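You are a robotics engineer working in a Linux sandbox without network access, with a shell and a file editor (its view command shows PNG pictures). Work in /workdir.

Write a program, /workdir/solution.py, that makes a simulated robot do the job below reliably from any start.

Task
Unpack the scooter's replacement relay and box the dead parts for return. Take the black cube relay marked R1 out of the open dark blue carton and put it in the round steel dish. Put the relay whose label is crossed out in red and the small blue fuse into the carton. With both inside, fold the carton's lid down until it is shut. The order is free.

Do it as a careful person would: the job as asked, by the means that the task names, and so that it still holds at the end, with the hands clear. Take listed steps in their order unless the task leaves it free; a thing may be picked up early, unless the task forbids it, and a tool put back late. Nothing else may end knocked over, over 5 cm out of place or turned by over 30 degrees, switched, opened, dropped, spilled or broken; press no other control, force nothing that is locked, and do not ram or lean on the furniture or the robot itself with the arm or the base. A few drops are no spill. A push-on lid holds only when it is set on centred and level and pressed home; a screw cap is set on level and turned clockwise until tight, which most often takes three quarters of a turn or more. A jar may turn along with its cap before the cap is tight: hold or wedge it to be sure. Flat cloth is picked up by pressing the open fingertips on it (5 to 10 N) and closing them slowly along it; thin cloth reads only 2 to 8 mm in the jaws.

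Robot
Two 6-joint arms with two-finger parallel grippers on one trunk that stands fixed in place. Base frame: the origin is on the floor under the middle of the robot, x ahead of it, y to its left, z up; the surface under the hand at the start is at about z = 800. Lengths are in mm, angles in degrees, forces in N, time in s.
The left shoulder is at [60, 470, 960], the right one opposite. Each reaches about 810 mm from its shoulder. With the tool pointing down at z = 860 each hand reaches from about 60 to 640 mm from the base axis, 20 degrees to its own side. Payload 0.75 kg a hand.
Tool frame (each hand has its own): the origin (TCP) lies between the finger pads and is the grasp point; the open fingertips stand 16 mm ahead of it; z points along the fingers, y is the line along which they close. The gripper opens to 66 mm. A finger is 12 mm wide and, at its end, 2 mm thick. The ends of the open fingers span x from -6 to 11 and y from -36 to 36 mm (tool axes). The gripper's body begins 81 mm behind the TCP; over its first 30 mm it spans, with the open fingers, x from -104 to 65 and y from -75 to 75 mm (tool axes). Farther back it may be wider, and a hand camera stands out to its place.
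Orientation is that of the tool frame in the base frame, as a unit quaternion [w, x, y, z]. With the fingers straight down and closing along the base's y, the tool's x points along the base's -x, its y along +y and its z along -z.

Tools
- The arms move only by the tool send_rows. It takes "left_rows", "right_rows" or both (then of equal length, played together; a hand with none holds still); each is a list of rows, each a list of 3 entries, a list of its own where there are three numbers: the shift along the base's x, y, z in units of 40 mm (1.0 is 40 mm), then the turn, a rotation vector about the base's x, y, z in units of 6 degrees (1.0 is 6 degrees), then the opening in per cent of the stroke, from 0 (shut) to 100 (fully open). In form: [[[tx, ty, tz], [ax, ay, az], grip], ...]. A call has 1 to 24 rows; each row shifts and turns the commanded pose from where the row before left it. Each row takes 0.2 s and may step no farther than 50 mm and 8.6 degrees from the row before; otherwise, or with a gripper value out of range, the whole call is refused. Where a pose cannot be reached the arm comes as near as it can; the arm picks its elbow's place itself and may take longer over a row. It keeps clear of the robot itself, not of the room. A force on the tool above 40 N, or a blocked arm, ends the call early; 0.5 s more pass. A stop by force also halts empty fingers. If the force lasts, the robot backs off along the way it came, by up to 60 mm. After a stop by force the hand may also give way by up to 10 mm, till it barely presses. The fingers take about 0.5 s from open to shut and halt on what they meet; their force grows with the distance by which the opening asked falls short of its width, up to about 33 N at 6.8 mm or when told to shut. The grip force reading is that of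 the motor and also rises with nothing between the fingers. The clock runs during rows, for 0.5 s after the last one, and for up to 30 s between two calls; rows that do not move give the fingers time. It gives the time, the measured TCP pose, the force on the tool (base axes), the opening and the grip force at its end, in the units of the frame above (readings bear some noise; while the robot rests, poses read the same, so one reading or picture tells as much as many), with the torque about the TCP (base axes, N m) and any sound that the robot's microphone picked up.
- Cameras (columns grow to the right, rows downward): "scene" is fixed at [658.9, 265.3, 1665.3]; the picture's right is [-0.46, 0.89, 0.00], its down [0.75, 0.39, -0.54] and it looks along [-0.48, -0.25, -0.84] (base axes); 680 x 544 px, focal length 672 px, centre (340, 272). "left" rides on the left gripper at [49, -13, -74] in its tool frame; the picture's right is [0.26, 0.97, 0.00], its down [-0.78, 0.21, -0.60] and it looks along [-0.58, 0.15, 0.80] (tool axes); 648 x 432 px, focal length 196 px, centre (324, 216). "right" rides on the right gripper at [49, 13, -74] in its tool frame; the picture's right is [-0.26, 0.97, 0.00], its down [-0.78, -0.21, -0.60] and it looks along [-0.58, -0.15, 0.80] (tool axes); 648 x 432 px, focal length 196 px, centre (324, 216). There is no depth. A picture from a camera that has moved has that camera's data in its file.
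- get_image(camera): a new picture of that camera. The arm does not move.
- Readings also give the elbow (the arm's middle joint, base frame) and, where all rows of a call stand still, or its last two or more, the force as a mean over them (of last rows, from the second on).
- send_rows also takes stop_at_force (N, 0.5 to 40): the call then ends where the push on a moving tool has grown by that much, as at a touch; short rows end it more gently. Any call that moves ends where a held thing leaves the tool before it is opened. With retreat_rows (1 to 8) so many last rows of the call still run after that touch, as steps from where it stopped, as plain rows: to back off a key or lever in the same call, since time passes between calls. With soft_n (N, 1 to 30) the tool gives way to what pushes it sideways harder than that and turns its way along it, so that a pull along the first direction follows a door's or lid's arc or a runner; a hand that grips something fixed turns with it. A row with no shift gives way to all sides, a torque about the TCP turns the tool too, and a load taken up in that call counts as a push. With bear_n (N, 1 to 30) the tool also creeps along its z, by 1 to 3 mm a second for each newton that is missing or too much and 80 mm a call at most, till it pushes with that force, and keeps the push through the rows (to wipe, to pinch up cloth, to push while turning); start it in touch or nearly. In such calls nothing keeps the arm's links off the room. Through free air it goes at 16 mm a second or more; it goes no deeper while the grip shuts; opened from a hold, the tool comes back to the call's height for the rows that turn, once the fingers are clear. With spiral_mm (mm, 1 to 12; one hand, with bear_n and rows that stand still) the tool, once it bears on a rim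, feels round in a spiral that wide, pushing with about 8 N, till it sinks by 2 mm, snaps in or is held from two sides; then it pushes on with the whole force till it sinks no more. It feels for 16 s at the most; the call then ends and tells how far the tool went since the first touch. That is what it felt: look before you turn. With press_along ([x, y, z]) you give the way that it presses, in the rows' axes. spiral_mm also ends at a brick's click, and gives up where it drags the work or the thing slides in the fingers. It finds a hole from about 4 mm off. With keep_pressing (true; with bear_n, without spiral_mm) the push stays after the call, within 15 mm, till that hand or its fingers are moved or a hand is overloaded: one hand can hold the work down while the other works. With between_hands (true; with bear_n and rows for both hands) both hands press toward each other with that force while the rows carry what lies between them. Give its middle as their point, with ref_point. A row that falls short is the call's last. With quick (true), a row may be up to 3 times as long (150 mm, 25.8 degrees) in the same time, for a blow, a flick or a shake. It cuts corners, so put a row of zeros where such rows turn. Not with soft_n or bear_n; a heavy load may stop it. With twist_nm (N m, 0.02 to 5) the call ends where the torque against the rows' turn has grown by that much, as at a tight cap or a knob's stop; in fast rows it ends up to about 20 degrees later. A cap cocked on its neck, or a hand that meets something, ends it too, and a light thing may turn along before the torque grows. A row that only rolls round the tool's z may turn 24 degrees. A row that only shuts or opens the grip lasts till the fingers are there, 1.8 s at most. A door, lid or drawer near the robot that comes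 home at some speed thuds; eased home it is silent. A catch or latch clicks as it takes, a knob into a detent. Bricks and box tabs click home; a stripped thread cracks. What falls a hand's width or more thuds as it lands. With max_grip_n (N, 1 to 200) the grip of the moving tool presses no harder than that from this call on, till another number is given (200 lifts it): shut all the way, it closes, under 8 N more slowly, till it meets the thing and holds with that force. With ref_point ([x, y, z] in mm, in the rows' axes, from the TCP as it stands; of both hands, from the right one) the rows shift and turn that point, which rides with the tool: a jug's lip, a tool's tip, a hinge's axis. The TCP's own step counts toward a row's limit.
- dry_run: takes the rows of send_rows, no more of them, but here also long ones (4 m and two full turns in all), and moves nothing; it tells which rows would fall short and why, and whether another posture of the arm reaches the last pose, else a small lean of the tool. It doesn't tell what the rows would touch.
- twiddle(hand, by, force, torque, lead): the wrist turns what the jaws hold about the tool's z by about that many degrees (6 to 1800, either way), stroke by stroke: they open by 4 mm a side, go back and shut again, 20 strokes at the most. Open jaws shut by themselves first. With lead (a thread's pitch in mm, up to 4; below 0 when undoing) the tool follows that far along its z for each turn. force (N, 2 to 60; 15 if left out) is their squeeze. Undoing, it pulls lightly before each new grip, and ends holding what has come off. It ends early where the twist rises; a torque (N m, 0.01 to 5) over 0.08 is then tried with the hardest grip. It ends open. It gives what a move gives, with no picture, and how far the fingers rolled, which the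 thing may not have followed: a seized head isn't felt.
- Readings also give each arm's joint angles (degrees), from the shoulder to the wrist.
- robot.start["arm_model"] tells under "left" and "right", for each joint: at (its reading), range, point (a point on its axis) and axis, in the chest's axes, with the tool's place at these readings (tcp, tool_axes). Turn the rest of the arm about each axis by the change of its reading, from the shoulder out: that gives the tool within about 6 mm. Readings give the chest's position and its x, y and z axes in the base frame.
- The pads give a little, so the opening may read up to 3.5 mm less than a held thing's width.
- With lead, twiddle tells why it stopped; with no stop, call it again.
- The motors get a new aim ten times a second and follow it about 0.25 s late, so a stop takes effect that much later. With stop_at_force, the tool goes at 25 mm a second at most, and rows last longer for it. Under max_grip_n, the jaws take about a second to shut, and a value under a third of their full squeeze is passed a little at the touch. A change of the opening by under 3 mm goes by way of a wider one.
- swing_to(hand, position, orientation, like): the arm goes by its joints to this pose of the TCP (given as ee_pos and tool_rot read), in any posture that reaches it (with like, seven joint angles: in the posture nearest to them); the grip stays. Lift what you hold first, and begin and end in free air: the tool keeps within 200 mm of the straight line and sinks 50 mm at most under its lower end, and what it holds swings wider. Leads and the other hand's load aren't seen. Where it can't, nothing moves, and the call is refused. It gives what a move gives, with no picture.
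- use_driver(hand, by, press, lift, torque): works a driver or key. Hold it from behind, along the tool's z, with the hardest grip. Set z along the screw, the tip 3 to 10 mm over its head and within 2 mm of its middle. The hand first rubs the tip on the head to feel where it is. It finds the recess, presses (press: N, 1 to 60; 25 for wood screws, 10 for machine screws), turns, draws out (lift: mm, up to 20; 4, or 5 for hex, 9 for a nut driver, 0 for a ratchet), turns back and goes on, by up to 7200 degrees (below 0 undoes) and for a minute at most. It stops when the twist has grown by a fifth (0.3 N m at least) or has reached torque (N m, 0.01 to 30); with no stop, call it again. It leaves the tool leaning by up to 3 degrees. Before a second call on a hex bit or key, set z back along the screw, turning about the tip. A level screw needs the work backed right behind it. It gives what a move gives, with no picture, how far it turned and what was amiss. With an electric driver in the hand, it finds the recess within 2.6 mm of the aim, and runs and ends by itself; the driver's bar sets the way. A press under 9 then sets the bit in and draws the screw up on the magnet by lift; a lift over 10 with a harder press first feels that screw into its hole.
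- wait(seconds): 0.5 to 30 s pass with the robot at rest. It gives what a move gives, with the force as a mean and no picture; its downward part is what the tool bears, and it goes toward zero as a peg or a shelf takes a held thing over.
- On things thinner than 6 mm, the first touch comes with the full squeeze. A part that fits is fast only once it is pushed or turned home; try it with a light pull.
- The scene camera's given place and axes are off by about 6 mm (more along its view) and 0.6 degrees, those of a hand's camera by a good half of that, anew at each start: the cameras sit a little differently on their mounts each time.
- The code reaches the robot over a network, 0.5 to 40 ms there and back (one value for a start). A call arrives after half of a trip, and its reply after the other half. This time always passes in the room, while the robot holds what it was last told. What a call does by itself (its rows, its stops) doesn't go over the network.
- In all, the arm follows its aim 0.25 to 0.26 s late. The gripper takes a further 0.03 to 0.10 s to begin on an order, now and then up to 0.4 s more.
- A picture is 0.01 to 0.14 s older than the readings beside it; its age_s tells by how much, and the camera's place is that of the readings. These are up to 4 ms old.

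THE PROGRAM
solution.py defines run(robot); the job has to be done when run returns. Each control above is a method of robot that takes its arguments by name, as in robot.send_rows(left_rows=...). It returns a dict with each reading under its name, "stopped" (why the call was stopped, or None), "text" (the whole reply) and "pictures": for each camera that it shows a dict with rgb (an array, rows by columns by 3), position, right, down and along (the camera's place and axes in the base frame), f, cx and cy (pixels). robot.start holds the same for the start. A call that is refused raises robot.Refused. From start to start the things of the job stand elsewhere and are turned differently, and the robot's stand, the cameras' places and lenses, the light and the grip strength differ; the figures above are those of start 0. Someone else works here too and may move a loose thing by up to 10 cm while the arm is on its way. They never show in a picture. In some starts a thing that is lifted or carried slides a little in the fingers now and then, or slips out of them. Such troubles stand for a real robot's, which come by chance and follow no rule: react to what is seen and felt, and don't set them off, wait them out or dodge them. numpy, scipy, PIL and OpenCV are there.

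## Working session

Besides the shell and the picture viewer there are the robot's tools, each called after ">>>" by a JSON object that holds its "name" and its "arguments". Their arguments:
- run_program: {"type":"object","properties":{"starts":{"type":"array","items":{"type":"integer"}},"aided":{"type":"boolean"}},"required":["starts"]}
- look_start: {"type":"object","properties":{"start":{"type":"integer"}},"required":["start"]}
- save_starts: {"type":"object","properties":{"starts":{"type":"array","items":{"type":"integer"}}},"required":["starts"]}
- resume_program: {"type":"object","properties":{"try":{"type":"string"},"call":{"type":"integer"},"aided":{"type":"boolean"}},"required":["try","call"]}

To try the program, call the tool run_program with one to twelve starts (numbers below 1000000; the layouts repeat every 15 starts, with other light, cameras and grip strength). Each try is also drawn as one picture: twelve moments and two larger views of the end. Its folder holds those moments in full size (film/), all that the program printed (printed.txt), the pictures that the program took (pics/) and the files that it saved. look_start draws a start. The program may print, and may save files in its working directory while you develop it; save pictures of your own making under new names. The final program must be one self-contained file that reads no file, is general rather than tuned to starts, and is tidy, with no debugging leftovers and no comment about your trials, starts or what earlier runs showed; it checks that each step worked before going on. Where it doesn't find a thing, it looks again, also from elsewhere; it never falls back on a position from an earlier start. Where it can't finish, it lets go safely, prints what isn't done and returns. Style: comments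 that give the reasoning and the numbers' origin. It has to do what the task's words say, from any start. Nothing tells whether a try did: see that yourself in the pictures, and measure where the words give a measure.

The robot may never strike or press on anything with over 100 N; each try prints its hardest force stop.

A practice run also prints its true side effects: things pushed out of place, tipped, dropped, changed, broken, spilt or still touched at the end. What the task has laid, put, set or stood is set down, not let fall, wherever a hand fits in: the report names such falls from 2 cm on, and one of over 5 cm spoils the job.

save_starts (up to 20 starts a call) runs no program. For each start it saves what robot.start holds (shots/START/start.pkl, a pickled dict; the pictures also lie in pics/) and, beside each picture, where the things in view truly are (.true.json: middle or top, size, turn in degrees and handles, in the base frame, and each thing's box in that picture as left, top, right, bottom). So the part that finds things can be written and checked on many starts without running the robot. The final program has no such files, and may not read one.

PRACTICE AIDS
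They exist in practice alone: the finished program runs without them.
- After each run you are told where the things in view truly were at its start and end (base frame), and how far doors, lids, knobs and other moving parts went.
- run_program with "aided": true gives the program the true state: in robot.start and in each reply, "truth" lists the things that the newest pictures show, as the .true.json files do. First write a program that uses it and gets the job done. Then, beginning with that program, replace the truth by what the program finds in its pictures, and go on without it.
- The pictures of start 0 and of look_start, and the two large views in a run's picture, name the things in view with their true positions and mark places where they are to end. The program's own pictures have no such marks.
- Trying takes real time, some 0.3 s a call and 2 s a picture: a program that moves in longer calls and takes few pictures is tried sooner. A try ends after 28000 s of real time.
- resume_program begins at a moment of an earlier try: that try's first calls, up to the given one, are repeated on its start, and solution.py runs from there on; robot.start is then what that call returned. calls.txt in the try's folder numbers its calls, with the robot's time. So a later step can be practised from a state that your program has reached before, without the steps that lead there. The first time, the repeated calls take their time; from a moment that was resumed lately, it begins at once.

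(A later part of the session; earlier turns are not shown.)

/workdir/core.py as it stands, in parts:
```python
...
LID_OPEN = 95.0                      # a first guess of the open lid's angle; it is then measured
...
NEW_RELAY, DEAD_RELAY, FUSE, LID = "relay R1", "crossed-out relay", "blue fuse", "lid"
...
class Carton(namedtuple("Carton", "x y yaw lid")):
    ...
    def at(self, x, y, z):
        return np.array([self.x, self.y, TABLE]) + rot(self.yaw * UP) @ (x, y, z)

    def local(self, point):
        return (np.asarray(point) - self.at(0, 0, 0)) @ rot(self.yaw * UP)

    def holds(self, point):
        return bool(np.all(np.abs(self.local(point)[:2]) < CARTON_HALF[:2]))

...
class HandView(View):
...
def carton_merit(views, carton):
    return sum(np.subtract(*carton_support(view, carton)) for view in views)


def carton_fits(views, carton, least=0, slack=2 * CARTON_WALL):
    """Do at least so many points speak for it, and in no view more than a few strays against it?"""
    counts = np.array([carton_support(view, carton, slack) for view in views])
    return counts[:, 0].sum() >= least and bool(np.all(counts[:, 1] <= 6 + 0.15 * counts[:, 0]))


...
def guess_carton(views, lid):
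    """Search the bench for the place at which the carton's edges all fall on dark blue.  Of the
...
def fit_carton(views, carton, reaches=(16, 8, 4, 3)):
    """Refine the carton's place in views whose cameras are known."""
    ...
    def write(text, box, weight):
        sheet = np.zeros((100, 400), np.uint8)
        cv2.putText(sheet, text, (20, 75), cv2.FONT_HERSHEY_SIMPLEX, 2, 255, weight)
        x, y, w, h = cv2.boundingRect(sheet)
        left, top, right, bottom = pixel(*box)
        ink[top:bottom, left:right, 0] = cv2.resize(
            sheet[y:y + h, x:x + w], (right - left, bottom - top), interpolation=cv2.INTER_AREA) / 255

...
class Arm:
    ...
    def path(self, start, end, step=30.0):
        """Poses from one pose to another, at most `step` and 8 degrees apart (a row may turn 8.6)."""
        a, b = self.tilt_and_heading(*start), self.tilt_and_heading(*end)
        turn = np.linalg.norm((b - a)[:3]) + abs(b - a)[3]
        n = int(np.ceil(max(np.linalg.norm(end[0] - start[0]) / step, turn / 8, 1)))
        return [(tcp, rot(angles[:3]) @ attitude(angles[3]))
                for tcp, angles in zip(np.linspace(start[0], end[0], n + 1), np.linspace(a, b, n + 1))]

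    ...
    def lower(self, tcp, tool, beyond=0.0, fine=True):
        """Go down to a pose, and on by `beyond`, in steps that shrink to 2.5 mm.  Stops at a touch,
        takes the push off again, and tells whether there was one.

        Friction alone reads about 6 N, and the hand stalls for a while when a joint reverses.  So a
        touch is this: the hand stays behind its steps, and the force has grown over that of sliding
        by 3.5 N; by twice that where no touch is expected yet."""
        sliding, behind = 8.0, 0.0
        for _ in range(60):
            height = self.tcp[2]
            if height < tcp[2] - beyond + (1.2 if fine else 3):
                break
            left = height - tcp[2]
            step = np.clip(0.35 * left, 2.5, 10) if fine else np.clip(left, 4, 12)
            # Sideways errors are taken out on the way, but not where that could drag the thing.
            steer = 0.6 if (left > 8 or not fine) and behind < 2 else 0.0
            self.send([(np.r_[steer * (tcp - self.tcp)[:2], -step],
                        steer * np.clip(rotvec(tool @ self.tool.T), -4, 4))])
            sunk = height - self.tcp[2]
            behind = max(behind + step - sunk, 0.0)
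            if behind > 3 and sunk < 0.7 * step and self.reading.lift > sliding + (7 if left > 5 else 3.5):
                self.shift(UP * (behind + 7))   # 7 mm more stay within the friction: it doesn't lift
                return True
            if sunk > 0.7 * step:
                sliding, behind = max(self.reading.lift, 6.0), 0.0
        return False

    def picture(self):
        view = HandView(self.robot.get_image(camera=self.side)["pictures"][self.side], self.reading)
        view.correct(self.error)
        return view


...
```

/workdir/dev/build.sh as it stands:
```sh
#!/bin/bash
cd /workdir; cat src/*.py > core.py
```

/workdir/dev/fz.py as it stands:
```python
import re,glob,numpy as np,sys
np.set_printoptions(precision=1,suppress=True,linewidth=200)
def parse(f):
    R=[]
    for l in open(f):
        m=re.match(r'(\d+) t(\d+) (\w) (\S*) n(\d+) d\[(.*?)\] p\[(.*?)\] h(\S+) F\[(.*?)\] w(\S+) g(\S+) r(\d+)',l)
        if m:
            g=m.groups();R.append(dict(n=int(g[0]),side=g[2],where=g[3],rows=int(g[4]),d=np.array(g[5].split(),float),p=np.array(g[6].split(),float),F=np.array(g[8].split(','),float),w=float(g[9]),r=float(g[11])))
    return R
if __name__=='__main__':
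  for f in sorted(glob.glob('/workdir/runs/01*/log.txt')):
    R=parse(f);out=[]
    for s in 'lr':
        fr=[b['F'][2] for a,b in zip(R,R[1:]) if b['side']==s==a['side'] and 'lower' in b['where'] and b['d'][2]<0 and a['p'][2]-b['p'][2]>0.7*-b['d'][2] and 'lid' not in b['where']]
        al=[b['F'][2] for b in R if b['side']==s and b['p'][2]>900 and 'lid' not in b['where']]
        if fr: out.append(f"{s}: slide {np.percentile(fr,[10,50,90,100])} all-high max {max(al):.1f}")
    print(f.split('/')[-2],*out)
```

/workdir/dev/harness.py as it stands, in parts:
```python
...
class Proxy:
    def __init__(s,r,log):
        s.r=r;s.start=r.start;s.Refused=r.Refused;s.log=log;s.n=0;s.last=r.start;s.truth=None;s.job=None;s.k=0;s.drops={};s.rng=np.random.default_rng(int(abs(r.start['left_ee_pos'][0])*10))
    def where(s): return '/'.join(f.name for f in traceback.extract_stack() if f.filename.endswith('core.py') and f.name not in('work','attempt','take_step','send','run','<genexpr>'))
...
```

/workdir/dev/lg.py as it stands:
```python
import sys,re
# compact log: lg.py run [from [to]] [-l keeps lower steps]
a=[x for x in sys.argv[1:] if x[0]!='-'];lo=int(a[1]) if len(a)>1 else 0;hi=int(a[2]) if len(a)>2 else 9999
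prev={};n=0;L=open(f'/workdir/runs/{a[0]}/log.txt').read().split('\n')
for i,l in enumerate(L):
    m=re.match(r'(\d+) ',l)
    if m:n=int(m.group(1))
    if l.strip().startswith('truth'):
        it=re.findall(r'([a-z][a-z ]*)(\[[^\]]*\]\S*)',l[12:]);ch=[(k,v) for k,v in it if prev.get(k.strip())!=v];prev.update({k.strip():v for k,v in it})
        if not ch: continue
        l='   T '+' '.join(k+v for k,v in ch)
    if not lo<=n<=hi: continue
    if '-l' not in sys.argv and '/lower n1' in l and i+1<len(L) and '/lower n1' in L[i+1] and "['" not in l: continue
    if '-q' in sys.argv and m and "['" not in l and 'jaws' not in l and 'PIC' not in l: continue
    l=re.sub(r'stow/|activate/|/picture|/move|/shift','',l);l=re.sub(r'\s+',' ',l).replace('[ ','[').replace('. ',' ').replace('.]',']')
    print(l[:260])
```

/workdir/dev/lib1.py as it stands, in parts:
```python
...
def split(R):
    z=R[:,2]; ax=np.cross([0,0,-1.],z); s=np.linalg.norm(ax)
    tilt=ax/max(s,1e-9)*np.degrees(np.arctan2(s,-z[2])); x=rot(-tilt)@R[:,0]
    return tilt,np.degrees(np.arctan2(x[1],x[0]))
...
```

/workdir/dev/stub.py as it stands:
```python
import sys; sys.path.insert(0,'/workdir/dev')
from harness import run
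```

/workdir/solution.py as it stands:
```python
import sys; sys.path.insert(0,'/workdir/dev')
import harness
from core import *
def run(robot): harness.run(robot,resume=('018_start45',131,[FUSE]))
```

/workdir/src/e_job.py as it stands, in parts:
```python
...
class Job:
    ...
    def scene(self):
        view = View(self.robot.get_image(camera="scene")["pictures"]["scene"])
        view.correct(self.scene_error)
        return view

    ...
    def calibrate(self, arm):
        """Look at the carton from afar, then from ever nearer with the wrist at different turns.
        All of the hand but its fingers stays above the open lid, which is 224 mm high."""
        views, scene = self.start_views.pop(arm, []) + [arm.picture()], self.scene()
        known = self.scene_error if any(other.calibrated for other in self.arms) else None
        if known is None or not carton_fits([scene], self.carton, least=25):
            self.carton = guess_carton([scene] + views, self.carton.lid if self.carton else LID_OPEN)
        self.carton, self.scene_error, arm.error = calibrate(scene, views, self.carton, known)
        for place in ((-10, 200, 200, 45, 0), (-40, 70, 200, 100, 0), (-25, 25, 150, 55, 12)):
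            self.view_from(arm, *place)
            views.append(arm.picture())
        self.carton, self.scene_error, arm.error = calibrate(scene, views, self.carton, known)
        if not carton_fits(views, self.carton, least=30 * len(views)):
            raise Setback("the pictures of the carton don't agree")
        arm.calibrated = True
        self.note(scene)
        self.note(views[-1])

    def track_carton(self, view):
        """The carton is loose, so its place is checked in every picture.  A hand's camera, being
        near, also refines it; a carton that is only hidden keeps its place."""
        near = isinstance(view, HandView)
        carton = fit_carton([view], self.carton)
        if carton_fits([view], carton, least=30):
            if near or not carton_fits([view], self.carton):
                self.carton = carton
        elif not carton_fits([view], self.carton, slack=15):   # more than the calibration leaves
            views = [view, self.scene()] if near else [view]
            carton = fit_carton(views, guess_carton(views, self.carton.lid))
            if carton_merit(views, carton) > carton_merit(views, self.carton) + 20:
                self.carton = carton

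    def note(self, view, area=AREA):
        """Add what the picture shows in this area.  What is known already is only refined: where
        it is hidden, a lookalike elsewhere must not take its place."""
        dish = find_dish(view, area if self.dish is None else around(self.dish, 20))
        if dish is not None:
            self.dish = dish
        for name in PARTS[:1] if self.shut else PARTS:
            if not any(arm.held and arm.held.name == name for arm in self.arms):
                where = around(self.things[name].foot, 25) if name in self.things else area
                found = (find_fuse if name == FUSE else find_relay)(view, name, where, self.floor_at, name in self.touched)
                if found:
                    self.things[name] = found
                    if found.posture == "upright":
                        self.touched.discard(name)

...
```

```bash
cd /workdir && python - <<'E'
p='src/c_arm.py';s=open(p).read()
s=s.replace("sliding, behind = max(self.reading.lift, 6.0), 0.0","sliding, behind = np.clip(self.reading.lift, 6, 10), 0.0")
open(p,'w').write(s)
E
bash dev/build.sh
cat > dev/exp_move.py <<'E'
# development only: the beliefs are made wrong by up to 10 cm just before the hand sets off, as if the thing had been moved
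import sys; sys.path.insert(0,'/workdir/dev')
import harness, numpy as np
from core import *
def run(robot):
    rng=np.random.default_rng(int(abs(robot.start['left_ee_pos'][1])*10))
    def off():
        a=rng.uniform(0,2*np.pi);return rng.uniform(30,100)*np.array([np.cos(a),np.sin(a),0])
    def patch(J):
        class K(J):
            done=set();arm_carton=False
            def wrong_carton(s):
                d=off();d[0]=min(d[0],35);c=s.carton;s.carton=c._replace(x=c.x+d[0],y=c.y+d[1],yaw=c.yaw+rng.uniform(-15,15));print('TEST carton',d.round());return d
            def pick(s,arm,t):
                if ('pick',t.name) not in s.done:
                    s.done.add(('pick',t.name));d=s.wrong_carton() if t.name==NEW_RELAY else off()
                    t=s.things[t.name]=t._replace(foot=t.foot+d,yaw=t.yaw+rng.uniform(-30,30));print('TEST',t.name,d.round())
                super().pick(arm,t)
            def put(s,arm,tries):
                n=arm.held.name
                if ('put',n) not in s.done:
                    s.done.add(('put',n))
                    if n==NEW_RELAY: d=off();s.dish=s.dish+d;print('TEST dish',d.round())
                    else: s.arm_carton=True
                super().put(arm,tries)
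            def track_carton(s,view):
                super().track_carton(view)
                if s.arm_carton:
                    s.arm_carton=False;d=s.wrong_carton()
                    for n,t in s.things.items():
                        if n!=NEW_RELAY and t.foot[2]>803: s.things[n]=t._replace(foot=t.foot+d)
            def shut_lid(s,tries):
                s.arm_carton=not tries;super().shut_lid(tries)
        return K
    harness.run(robot,patch)
E
cp dev/exp_move.py solution.py
```

```text
(no output)
```

>>> {"name": "run_program", "arguments": {"starts": [52,53,54,55,57], "aided": true}}

```text
start 52: the program ran to its end; ended at 265 s after 241 calls; force stops 0; side effects: none; picture: runs/023_start52/film.png
truly, at the start (base frame, mm): relay middle [340.0, 50.0, 824.0], turned -90.0 degrees; steel dish middle [347.0, 288.0, 812.0], turned 73.0 degrees; crossed-out relay middle [417.0, -114.0, 820.0], turned 125.0 degrees; controller carton top [340.0, 50.0, 804.0], turned -90.0 degrees; blown fuse middle [297.0, -130.0, 802.0], turned -90.0 degrees; controller carton middle [340.0, 50.0, 836.0], turned -90.0 degrees; carton lid middle [422.0, 50.0, 949.0], turned to 95.0 degrees (shut 0.0, open 170.0); blue ring lug middle [491.0, -76.0, 803.0], turned -85.0 degrees; relay middle [510.0, 50.0, 820.0], turned -40.0 degrees; green ring lug middle [525.0, -64.0, 803.0], turned -89.0 degrees; relay middle [530.0, 180.0, 820.0], turned -76.0 degrees
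truly, at the end (base frame, mm): relay middle [346.0, 289.0, 824.0], turned -90.0 degrees; steel dish middle [347.0, 288.0, 812.0], turned 73.0 degrees; controller carton middle [336.0, 54.0, 836.0], turned -90.0 degrees; carton lid middle [336.0, 54.0, 874.0], turned to -0.0 degrees (shut 0.0, open 170.0); socket wrench middle [515.0, -284.0, 806.0], turned -82.0 degrees; lead battery middle [540.0, 390.0, 851.0], turned 2.0 degrees; right bench drawer middle [355.0, -240.0, 684.0], slid to 0.0 (shut 0.0, open 320.0); insulating tape middle [520.0, -440.0, 809.0], turned -90.0 degrees; relay middle [530.0, 180.0, 820.0], turned -76.0 degrees; left bench drawer middle [355.0, 440.0, 684.0], slid to 0.0 (shut 0.0, open 320.0); red bench probe middle [528.0, 454.0, 805.0], turned -174.0 degrees; blue ring lug middle [491.0, -76.0, 803.0], turned -85.0 degrees
truly, parts that move: carton lid turns from 0 (shut) to 170 (open) degrees: 95 at the start, -0 to 95.1 on the way, -0 at the end; left bench drawer slides from 0 (shut) to 320 (open) mm: 0 at the start, 0 to 0 on the way, 0 at the end; right bench drawer slides from 0 (shut) to 320 (open) mm: 0 at the start, 0 to 0 on the way, 0 at the end; tester power switch turns from -16 (shut) to 16 (open) degrees: -16 at the start, -16 to -16 on the way, -16 at the end; relay test button slides from 0 (shut) to 4 (open) mm: -0 at the start, -0 to -0 on the way, -0 at the end
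TEST carton [-16.  59.   0.]
TEST relay R1 [-16.  59.   0.]
TEST dish [-18. -54.   0.]
The relay R1 is in its place.
TEST blue fuse [87. 45.  0.]
Setback: the right hand can't get at the blue fuse.
Setback: neither hand can get at the blue fuse.
TEST carton [-63.  61.   0.]
Setback: the blue fuse did not touch down where it should.
The blue fuse is in its place.
TEST crossed-out relay [-33.  52.   0.]
TEST carton [ 0. 88.  0.]
Setback: there is no room to set the crossed-out relay down.
The crossed-out relay is in its place.
TEST carton [-32.  -5.   0.]
The lid is shut.
calls 241 pics 39 cpu 38

start 53: the program ran to its end; ended at 242 s after 238 calls; force stops 0; side effects: none; picture: runs/023_start53/film.png
truly, at the start (base frame, mm): relay middle [390.0, 50.0, 824.0], turned -90.0 degrees; steel dish middle [357.0, 339.0, 812.0], turned 21.0 degrees; crossed-out relay middle [446.0, -279.0, 820.0], turned -101.0 degrees; controller carton top [390.0, 50.0, 804.0], turned -90.0 degrees; blown fuse middle [347.0, -130.0, 802.0], turned -90.0 degrees; controller carton middle [390.0, 50.0, 836.0], turned -90.0 degrees; carton lid middle [472.0, 50.0, 949.0], turned to 95.0 degrees (shut 0.0, open 170.0); relay middle [560.0, 50.0, 820.0], turned -40.0 degrees; blue ring lug middle [541.0, -76.0, 803.0], turned -85.0 degrees; relay middle [580.0, 180.0, 820.0], turned -76.0 degrees
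truly, at the end (base frame, mm): relay middle [357.0, 341.0, 824.0], turned -90.0 degrees; steel dish middle [358.0, 339.0, 812.0], turned 21.0 degrees; controller carton middle [391.0, 47.0, 836.0], turned -90.0 degrees; carton lid middle [391.0, 47.0, 874.0], turned to -0.0 degrees (shut 0.0, open 170.0); socket wrench middle [565.0, -284.0, 806.0], turned -81.0 degrees; right bench drawer middle [405.0, -240.0, 684.0], slid to 0.0 (shut 0.0, open 320.0); lead battery middle [590.0, 390.0, 851.0], turned 2.0 degrees
truly, parts that move: carton lid turns from 0 (shut) to 170 (open) degrees: 95 at the start, -0 to 95 on the way, -0 at the end; left bench drawer slides from 0 (shut) to 320 (open) mm: 0 at the start, 0 to 0 on the way, 0 at the end; right bench drawer slides from 0 (shut) to 320 (open) mm: 0 at the start, 0 to 0 on the way, 0 at the end; tester power switch turns from -16 (shut) to 16 (open) degrees: -16 at the start, -16 to -16 on the way, -16 at the end
TEST carton [-54.   1.   0.]
TEST relay R1 [-54.   1.   0.]
TEST dish [-35. -40.   0.]
The relay R1 is in its place.
TEST blue fuse [-67. -51.   0.]
TEST carton [ 31. -17.   0.]
The blue fuse is in its place.
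TEST crossed-out relay [-45.  -5.   0.]
TEST carton [-18. -70.   0.]
The crossed-out relay is in its place.
Setback: neither hand can get at the blue fuse.
The blue fuse is in its place.
TEST carton [-52.  23.   0.]
The lid is shut.
calls 238 pics 40 cpu 35

start 54: the program ran to its end; ended at 247 s after 242 calls; force stops 0; side effects: none; picture: runs/023_start54/film.png
truly, at the start (base frame, mm): relay middle [340.0, 0.0, 824.0], turned -90.0 degrees; steel dish middle [362.0, 307.0, 812.0], turned -2.0 degrees; crossed-out relay middle [355.0, -253.0, 820.0], turned -12.0 degrees; controller carton top [340.0, 0.0, 804.0], turned -90.0 degrees; blown fuse middle [297.0, -180.0, 802.0], turned -90.0 degrees; controller carton middle [340.0, 0.0, 836.0], turned -90.0 degrees; carton lid middle [422.0, 0.0, 949.0], turned to 95.0 degrees (shut 0.0, open 170.0); blue ring lug middle [491.0, -126.0, 803.0], turned -85.0 degrees; green ring lug middle [525.0, -114.0, 803.0], turned -89.0 degrees; relay middle [530.0, 130.0, 820.0], turned -76.0 degrees; yellow ring lug middle [559.0, -102.0, 803.0], turned -93.0 degrees; socket wrench middle [515.0, -334.0, 806.0], turned -82.0 degrees; blue phase wire middle [573.0, -229.0, 804.0]; green phase wire middle [594.0, -214.0, 804.0]; yellow phase wire middle [614.0, -200.0, 804.0]
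truly, at the end (base frame, mm): relay middle [358.0, 310.0, 824.0], turned -1.0 degrees; steel dish middle [362.0, 307.0, 812.0], turned -2.0 degrees; controller carton middle [337.0, 4.0, 836.0], turned -90.0 degrees; carton lid middle [337.0, 4.0, 874.0], turned to -0.0 degrees (shut 0.0, open 170.0); lead battery middle [540.0, 340.0, 851.0], turned 2.0 degrees; socket wrench middle [515.0, -334.0, 806.0], turned -82.0 degrees; right bench drawer middle [355.0, -290.0, 684.0], slid to 0.0 (shut 0.0, open 320.0); left bench drawer middle [355.0, 390.0, 684.0], slid to 0.0 (shut 0.0, open 320.0); red bench probe middle [528.0, 404.0, 805.0], turned -174.0 degrees; blue ring lug middle [491.0, -126.0, 803.0], turned -85.0 degrees; insulating tape middle [520.0, -490.0, 809.0], turned -90.0 degrees; relay middle [530.0, 130.0, 820.0], turned -76.0 degrees
truly, parts that move: carton lid turns from 0 (shut) to 170 (open) degrees: 95 at the start, -0 to 95.1 on the way, -0 at the end; left bench drawer slides from 0 (shut) to 320 (open) mm: 0 at the start, 0 to 0 on the way, 0 at the end; right bench drawer slides from 0 (shut) to 320 (open) mm: 0 at the start, 0 to 0 on the way, 0 at the end; tester power switch turns from -16 (shut) to 16 (open) degrees: -16 at the start, -16 to -16 on the way, -16 at the end; relay test button slides from 0 (shut) to 4 (open) mm: -0 at the start, -0 to -0 on the way, -0 at the end; green multimeter dial turns from 0 (shut) to 180 (open) degrees: 0 at the start, 0 to 0 on the way, 0 at the end
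TEST carton [-3. 60.  0.]
TEST relay R1 [-3. 60.  0.]
TEST dish [36. 33.  0.]
Setback: the dish is not where it was.
The relay R1 is in its place.
TEST blue fuse [-7. 56.  0.]
Setback: the blue fuse is not where it was.
TEST carton [35. 63.  0.]
The blue fuse is in its place.
TEST crossed-out relay [-14. -72.   0.]
TEST carton [-39. -56.   0.]
The crossed-out relay is in its place.
TEST carton [-81.  53.   0.]
Setback: a part has left its place.
Setback: neither hand can get at the crossed-out relay.
The crossed-out relay is in its place.
The lid is shut.
calls 242 pics 46 cpu 42

start 55: the program ran to its end; ended at 263 s after 239 calls; force stops 0; side effects: none; picture: runs/023_start55/film.png
truly, at the start (base frame, mm): relay middle [340.0, 50.0, 824.0], turned -90.0 degrees; steel dish middle [298.0, 302.0, 812.0], turned 126.0 degrees; crossed-out relay middle [448.0, -182.0, 820.0], turned 10.0 degrees; controller carton top [340.0, 50.0, 804.0], turned -90.0 degrees; blown fuse middle [297.0, -130.0, 802.0], turned -90.0 degrees; controller carton middle [340.0, 50.0, 836.0], turned -90.0 degrees; carton lid middle [422.0, 50.0, 949.0], turned to 95.0 degrees (shut 0.0, open 170.0); blue ring lug middle [491.0, -76.0, 803.0], turned -85.0 degrees; relay middle [510.0, 50.0, 820.0], turned -40.0 degrees; green ring lug middle [525.0, -64.0, 803.0], turned -89.0 degrees; relay middle [530.0, 180.0, 820.0], turned -76.0 degrees; yellow ring lug middle [559.0, -52.0, 803.0], turned -93.0 degrees; socket wrench middle [515.0, -284.0, 806.0], turned -82.0 degrees
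truly, at the end (base frame, mm): relay middle [296.0, 304.0, 824.0], turned -90.0 degrees; steel dish middle [298.0, 303.0, 812.0], turned 126.0 degrees; controller carton middle [337.0, 53.0, 836.0], turned -90.0 degrees; carton lid middle [337.0, 53.0, 874.0], turned to -0.0 degrees (shut 0.0, open 170.0); socket wrench middle [515.0, -284.0, 806.0], turned -82.0 degrees; lead battery middle [540.0, 390.0, 851.0], turned 2.0 degrees; right bench drawer middle [355.0, -240.0, 684.0], slid to 0.0 (shut 0.0, open 320.0); insulating tape middle [520.0, -440.0, 809.0], turned -90.0 degrees; relay middle [530.0, 180.0, 820.0], turned -76.0 degrees; left bench drawer middle [355.0, 440.0, 684.0], slid to 0.0 (shut 0.0, open 320.0); red bench probe middle [528.0, 454.0, 805.0], turned -174.0 degrees; blue ring lug middle [491.0, -76.0, 803.0], turned -85.0 degrees
truly, parts that move: carton lid turns from 0 (shut) to 170 (open) degrees: 95 at the start, -0 to 96.4 on the way, -0 at the end; left bench drawer slides from 0 (shut) to 320 (open) mm: 0 at the start, 0 to 0 on the way, 0 at the end; right bench drawer slides from 0 (shut) to 320 (open) mm: 0 at the start, 0 to 0 on the way, 0 at the end; tester power switch turns from -16 (shut) to 16 (open) degrees: -16 at the start, -16 to -16 on the way, -16 at the end; relay test button slides from 0 (shut) to 4 (open) mm: -0 at the start, -0 to -0 on the way, -0 at the end
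TEST carton [35. 28.  0.]
TEST relay R1 [35. 28.  0.]
TEST dish [-52.  73.   0.]
The relay R1 is in its place.
TEST blue fuse [23. 37.  0.]
TEST carton [ 35. -42.   0.]
The blue fuse is in its place.
TEST crossed-out relay [-74. -41.   0.]
TEST carton [-88.  27.   0.]
The crossed-out relay is in its place.
Setback: the blue fuse is not where it was.
The blue fuse is in its place.
TEST carton [-80.   6.   0.]
Setback: a part has left its place.
Setback: neither hand can get at the crossed-out relay.
The crossed-out relay is in its place.
The lid is shut.
calls 239 pics 46 cpu 64

start 57: the program ran to its end; ended at 247 s after 242 calls; force stops 0; side effects: none; picture: runs/023_start57/film.png
truly, at the start (base frame, mm): relay middle [340.0, 0.0, 824.0], turned -90.0 degrees; steel dish middle [336.0, 223.0, 812.0], turned 6.0 degrees; crossed-out relay middle [445.0, -176.0, 820.0], turned -93.0 degrees; controller carton top [340.0, 0.0, 804.0], turned -90.0 degrees; blown fuse middle [297.0, -180.0, 802.0], turned -90.0 degrees; controller carton middle [340.0, 0.0, 836.0], turned -90.0 degrees; carton lid middle [422.0, 0.0, 949.0], turned to 95.0 degrees (shut 0.0, open 170.0); relay middle [510.0, 0.0, 820.0], turned -40.0 degrees; blue ring lug middle [491.0, -126.0, 803.0], turned -85.0 degrees; relay middle [530.0, 130.0, 820.0], turned -76.0 degrees; green ring lug middle [525.0, -114.0, 803.0], turned -89.0 degrees; yellow ring lug middle [559.0, -102.0, 803.0], turned -93.0 degrees
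truly, at the end (base frame, mm): relay middle [335.0, 226.0, 824.0], turned -90.0 degrees; steel dish middle [336.0, 224.0, 812.0], turned 6.0 degrees; controller carton middle [338.0, 1.0, 836.0], turned -90.0 degrees; carton lid middle [338.0, 1.0, 874.0], turned to -0.0 degrees (shut 0.0, open 170.0); socket wrench middle [515.0, -334.0, 806.0], turned -82.0 degrees; lead battery middle [540.0, 340.0, 851.0], turned 2.0 degrees; right bench drawer middle [355.0, -290.0, 684.0], slid to 0.0 (shut 0.0, open 320.0); left bench drawer middle [355.0, 390.0, 684.0], slid to 0.0 (shut 0.0, open 320.0); blue ring lug middle [491.0, -126.0, 803.0], turned -85.0 degrees; red bench probe middle [528.0, 404.0, 805.0], turned -174.0 degrees; insulating tape middle [520.0, -490.0, 809.0], turned -90.0 degrees; relay middle [530.0, 130.0, 820.0], turned -76.0 degrees; green ring lug middle [525.0, -114.0, 803.0], turned -89.0 degrees; blue phase wire middle [573.0, -229.0, 804.0]
truly, parts that move: carton lid turns from 0 (shut) to 170 (open) degrees: 95 at the start, -0 to 107.7 on the way, -0 at the end; left bench drawer slides from 0 (shut) to 320 (open) mm: 0 at the start, 0 to 0 on the way, 0 at the end; right bench drawer slides from 0 (shut) to 320 (open) mm: 0 at the start, 0 to 0 on the way, 0 at the end; tester power switch turns from -16 (shut) to 16 (open) degrees: -16 at the start, -16 to -16 on the way, -16 at the end; relay test button slides from 0 (shut) to 4 (open) mm: -0 at the start, -0 to -0 on the way, -0 at the end
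TEST carton [-32.  55.   0.]
TEST relay R1 [-32.  55.   0.]
TEST dish [ 18. -58.   0.]
The relay R1 is in its place.
TEST blue fuse [-38. -13.   0.]
TEST carton [-57. -61.   0.]
The blue fuse is in its place.
TEST crossed-out relay [-80. -18.   0.]
TEST carton [35. 38.  0.]
The crossed-out relay is in its place.
TEST carton [-38.  61.   0.]
The lid is shut.
calls 242 pics 41 cpu 38
```

```bash
cd /workdir && python dev/lg.py 023_start52 | grep -A22 "TEST carton \[-63" | cut -c1-210;  python dev/lg.py 023_start52 | grep -A10 "TEST carton \[0 88" | cut -c1-210
```

```text
TEST carton [-63 61 0]
108 t116 r put/travel n24 d[-40.2 17.1 0 ] p[247.8 -114.9 952.1] h-179 F[10.0, 17.0, 0.1] w18.4 g30.9 r435 
109 t119 r put/travel n12 d[-20.1 8.5 0 ] p[228 -106.3 953.9] h89 F[8.3, 14.1, 0.2] w18.4 g30.8 r411 
110 t121 r put/travel n6 d[38.3 174.5 -13.9] p[264.5 64.5 948.1] h91 F[-10.6, -25.9, -4.5] w18.4 g31.1 r568 
111 PIC right put/look
 T blown f[265 77 934]1.0/98
 seen dish [345.5 287.5 800 ] carton [276.4 111.6 -0.2 95.5] (0, 5)
112 t122 r put/set_down n1 d[1.7 3.8 -8.1] p[266.7 69.1 939.8] h90 F[-11.6, -29.9, -5.2] w18.4 g31.1 r573 
119 t127 r put/set_down/lower n1 d[0 0 -10] p[267.1 71 889.2] h90 F[5.7, 14.7, 20.5] w18.4 g31.5 r557 
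120 t127 r put/set_down/lower n1 d[0 0 20.2] p[265.2 66.8 890.7] h90 F[-8.6, -20.7, -0.7] w18.4 g31.6 r559 
Setback: the blue fuse did not touch down where it should.
121 PIC scene put/scene
 T blown f[265 78 876]0.0/96 control[339 48 836]-90.0/0 carton [421 49 949]95.0/
122 t130 r put/travel/rise n3 d[0 0 54.3] p[263.9 65 927.7] h90 F[-6.4, -13.2, -8.1] w18.4 g30.9 r573 
123 t130 r put/travel/rise n1 d[0 0 17.3] p[264.1 65.8 946.3] h90 F[-5.9, -15.3, -8.5] w18.4 g31.1 r579 
124 t136 r put/travel n24 d[37.4 -28.4 -4.2] p[303.6 37.5 955.8] h-90 F[-12.1, -25.8, -5.4] w18.4 g30.9 r582 
125 t138 r put/travel n12 d[18.7 -14.2 -2.1] p[324.2 24.2 945.4] h-0 F[3.6, 7.9, 1.0] w18.4 g31.5 r580 
126 PIC right put/look
 T blown f[336 24 930]-90.0/95 carton [420 49 949]95.0/
 seen relay R[346.8 293.6 803 ]271 upright 0.88 dish [346.5 288.5 800 ] carton [336.3 47.2 -0.4 95.5] (51, 0)
127 t140 r put/set_down n1 d[-5.4 -1 -5.4] p[318.7 23.2 926.9] h0 F[14.4, 32.3, 2.1] w18.4 g31.1 r572 
128 t140 r put/set_down n1 d[0.1 0 13.1] p[319 23.6 940.9] h0 F[14.5, 30.7, 3.8] w18.4 g31.1 r569 
148 t156 r put/set_down/lower n1 d[0 0 -2.5] p[318.8 24.3 824.2] h0 F[1.8, 5.0, 10.7] w18.4 g30.7 r545 
TEST carton [0 88 0]
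Setback: there is no room to set the crossed-out relay down.
183 PIC scene put/scene
 T crossed[413 -115 932]126.0/3
184 t202 r put/travel n5 d[-128.4 -52.1 0 ] p[290.3 -169.1 959.3] h125 F[13.0, 11.7, 0.8] w29.9 g30.9 r419 
185 t203 r put/travel n1 d[-2.8 -0.4 -13.5] p[286.2 -169.6 954.9] h125 F[6.0, 4.7, 4.6] w29.9 g30.6 r415 
186 t208 r put/travel n24 d[25.6 142.7 -10.8] p[309.7 -31.5 941.1] h-64 F[-10.4, -19.8, -3.8] w29.9 g31.0 r509 
187 t210 r put/travel n9 d[9.6 53.5 -4.1] p[319.9 21.7 935.1] h0 F[-10.7, -26.8, -3.6] w29.9 g31.0 r559 
188 PIC right put/look
 T crossed[325 22 921]1.0/3
 seen relay R[347.4 294 803 ]271 upright 0.88 dish [347 289 800] carton [336.3 50.5 -0.8 95.5] (50, 0)
```

```bash
cd /workdir && python - <<'E'
p='src/e_job.py';s=open(p).read()
old=s[s.index("    def track_carton(self, view):"):s.index("    def note(self")]
new='''    def move_carton(self, carton):
        """Take the carton to be at a new place; what lies in it has gone with it."""
        for name, thing in self.things.items():
            if self.carton.holds(thing.foot):
                self.things[name] = thing._replace(foot=carton.at(*self.carton.local(thing.foot)),
                                                   yaw=thing.yaw + carton.yaw - self.carton.yaw)
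        self.carton = carton

    def track_carton(self, view):
        """The carton is loose, so its place is checked in every picture.  A hand's camera, being
        near, also refines it; where it sees too little, the scene camera is asked too."""
        near = isinstance(view, HandView)
        carton = fit_carton([view], self.carton)
        if carton_fits([view], carton, least=30):
            if near or not carton_fits([view], self.carton):
                self.move_carton(carton)
            return
        views = [view, self.scene()] if near else [view]
        if not carton_fits(views, self.carton, slack=15):   # more than the calibration leaves
            carton = fit_carton(views, guess_carton(views, self.carton.lid))
            if carton_merit(views, carton) > carton_merit(views, self.carton) + 20:
                self.move_carton(carton)

'''
s=s.replace(old,new)
old=s[s.index("        known = self.scene_error if any("):s.index("        for place in ((-10, 200")]
new='''        known = self.scene_error if any(other.calibrated for other in self.arms) else None
        if known is None:
            self.carton = guess_carton([scene] + views, LID_OPEN)
        else:
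            self.track_carton(scene)
        self.carton, self.scene_error, arm.error = calibrate(scene, views, self.carton, known)
'''
s=s.replace(old,new)
open(p,'w').write(s)
E
bash dev/build.sh; cp dev/stub.py solution.py
cat > dev/sumr.py <<'E'
import sys,re,glob,numpy as np
from fz import parse
for f in sorted(sum((glob.glob(f'/workdir/runs/{a}*/log.txt') for a in sys.argv[1:]),[])):
    L=open(f).read().split('\n');R=parse(f);last=None;used=[]
    for l in L:
        if l.strip().startswith('plan'): last=l.split()
        if 'pick/jaws' in l and last: used.append(last[1][0]+' '.join(last[-5:-1]).replace('side0 ','').replace('side-0 ','').replace('turn','t').replace('lean','l'));last=None
    sc={}
    for l in L:
        if l.strip().startswith('seen'):
            for k,v in re.findall(r'(relay R|blue fu|crossed)\[[^\]]*\]\S+ \w+ ([\d.]+)',l): sc.setdefault(k[0],[]).append(float(v))
    print(f.split('/')[-2][4:],'|'.join(used),'Fz%.0f'%max(r['F'][2] for r in R),'Fxy%.0f'%max(np.hypot(*r['F'][:2]) for r in R),'r%.0f'%max(r['r'] for r in R),*[f'{k}{np.median(v):.2f}' for k,v in sorted(sc.items())],'SB',sum('Setback' in l for l in L))
E
```

```text
(no output)
```

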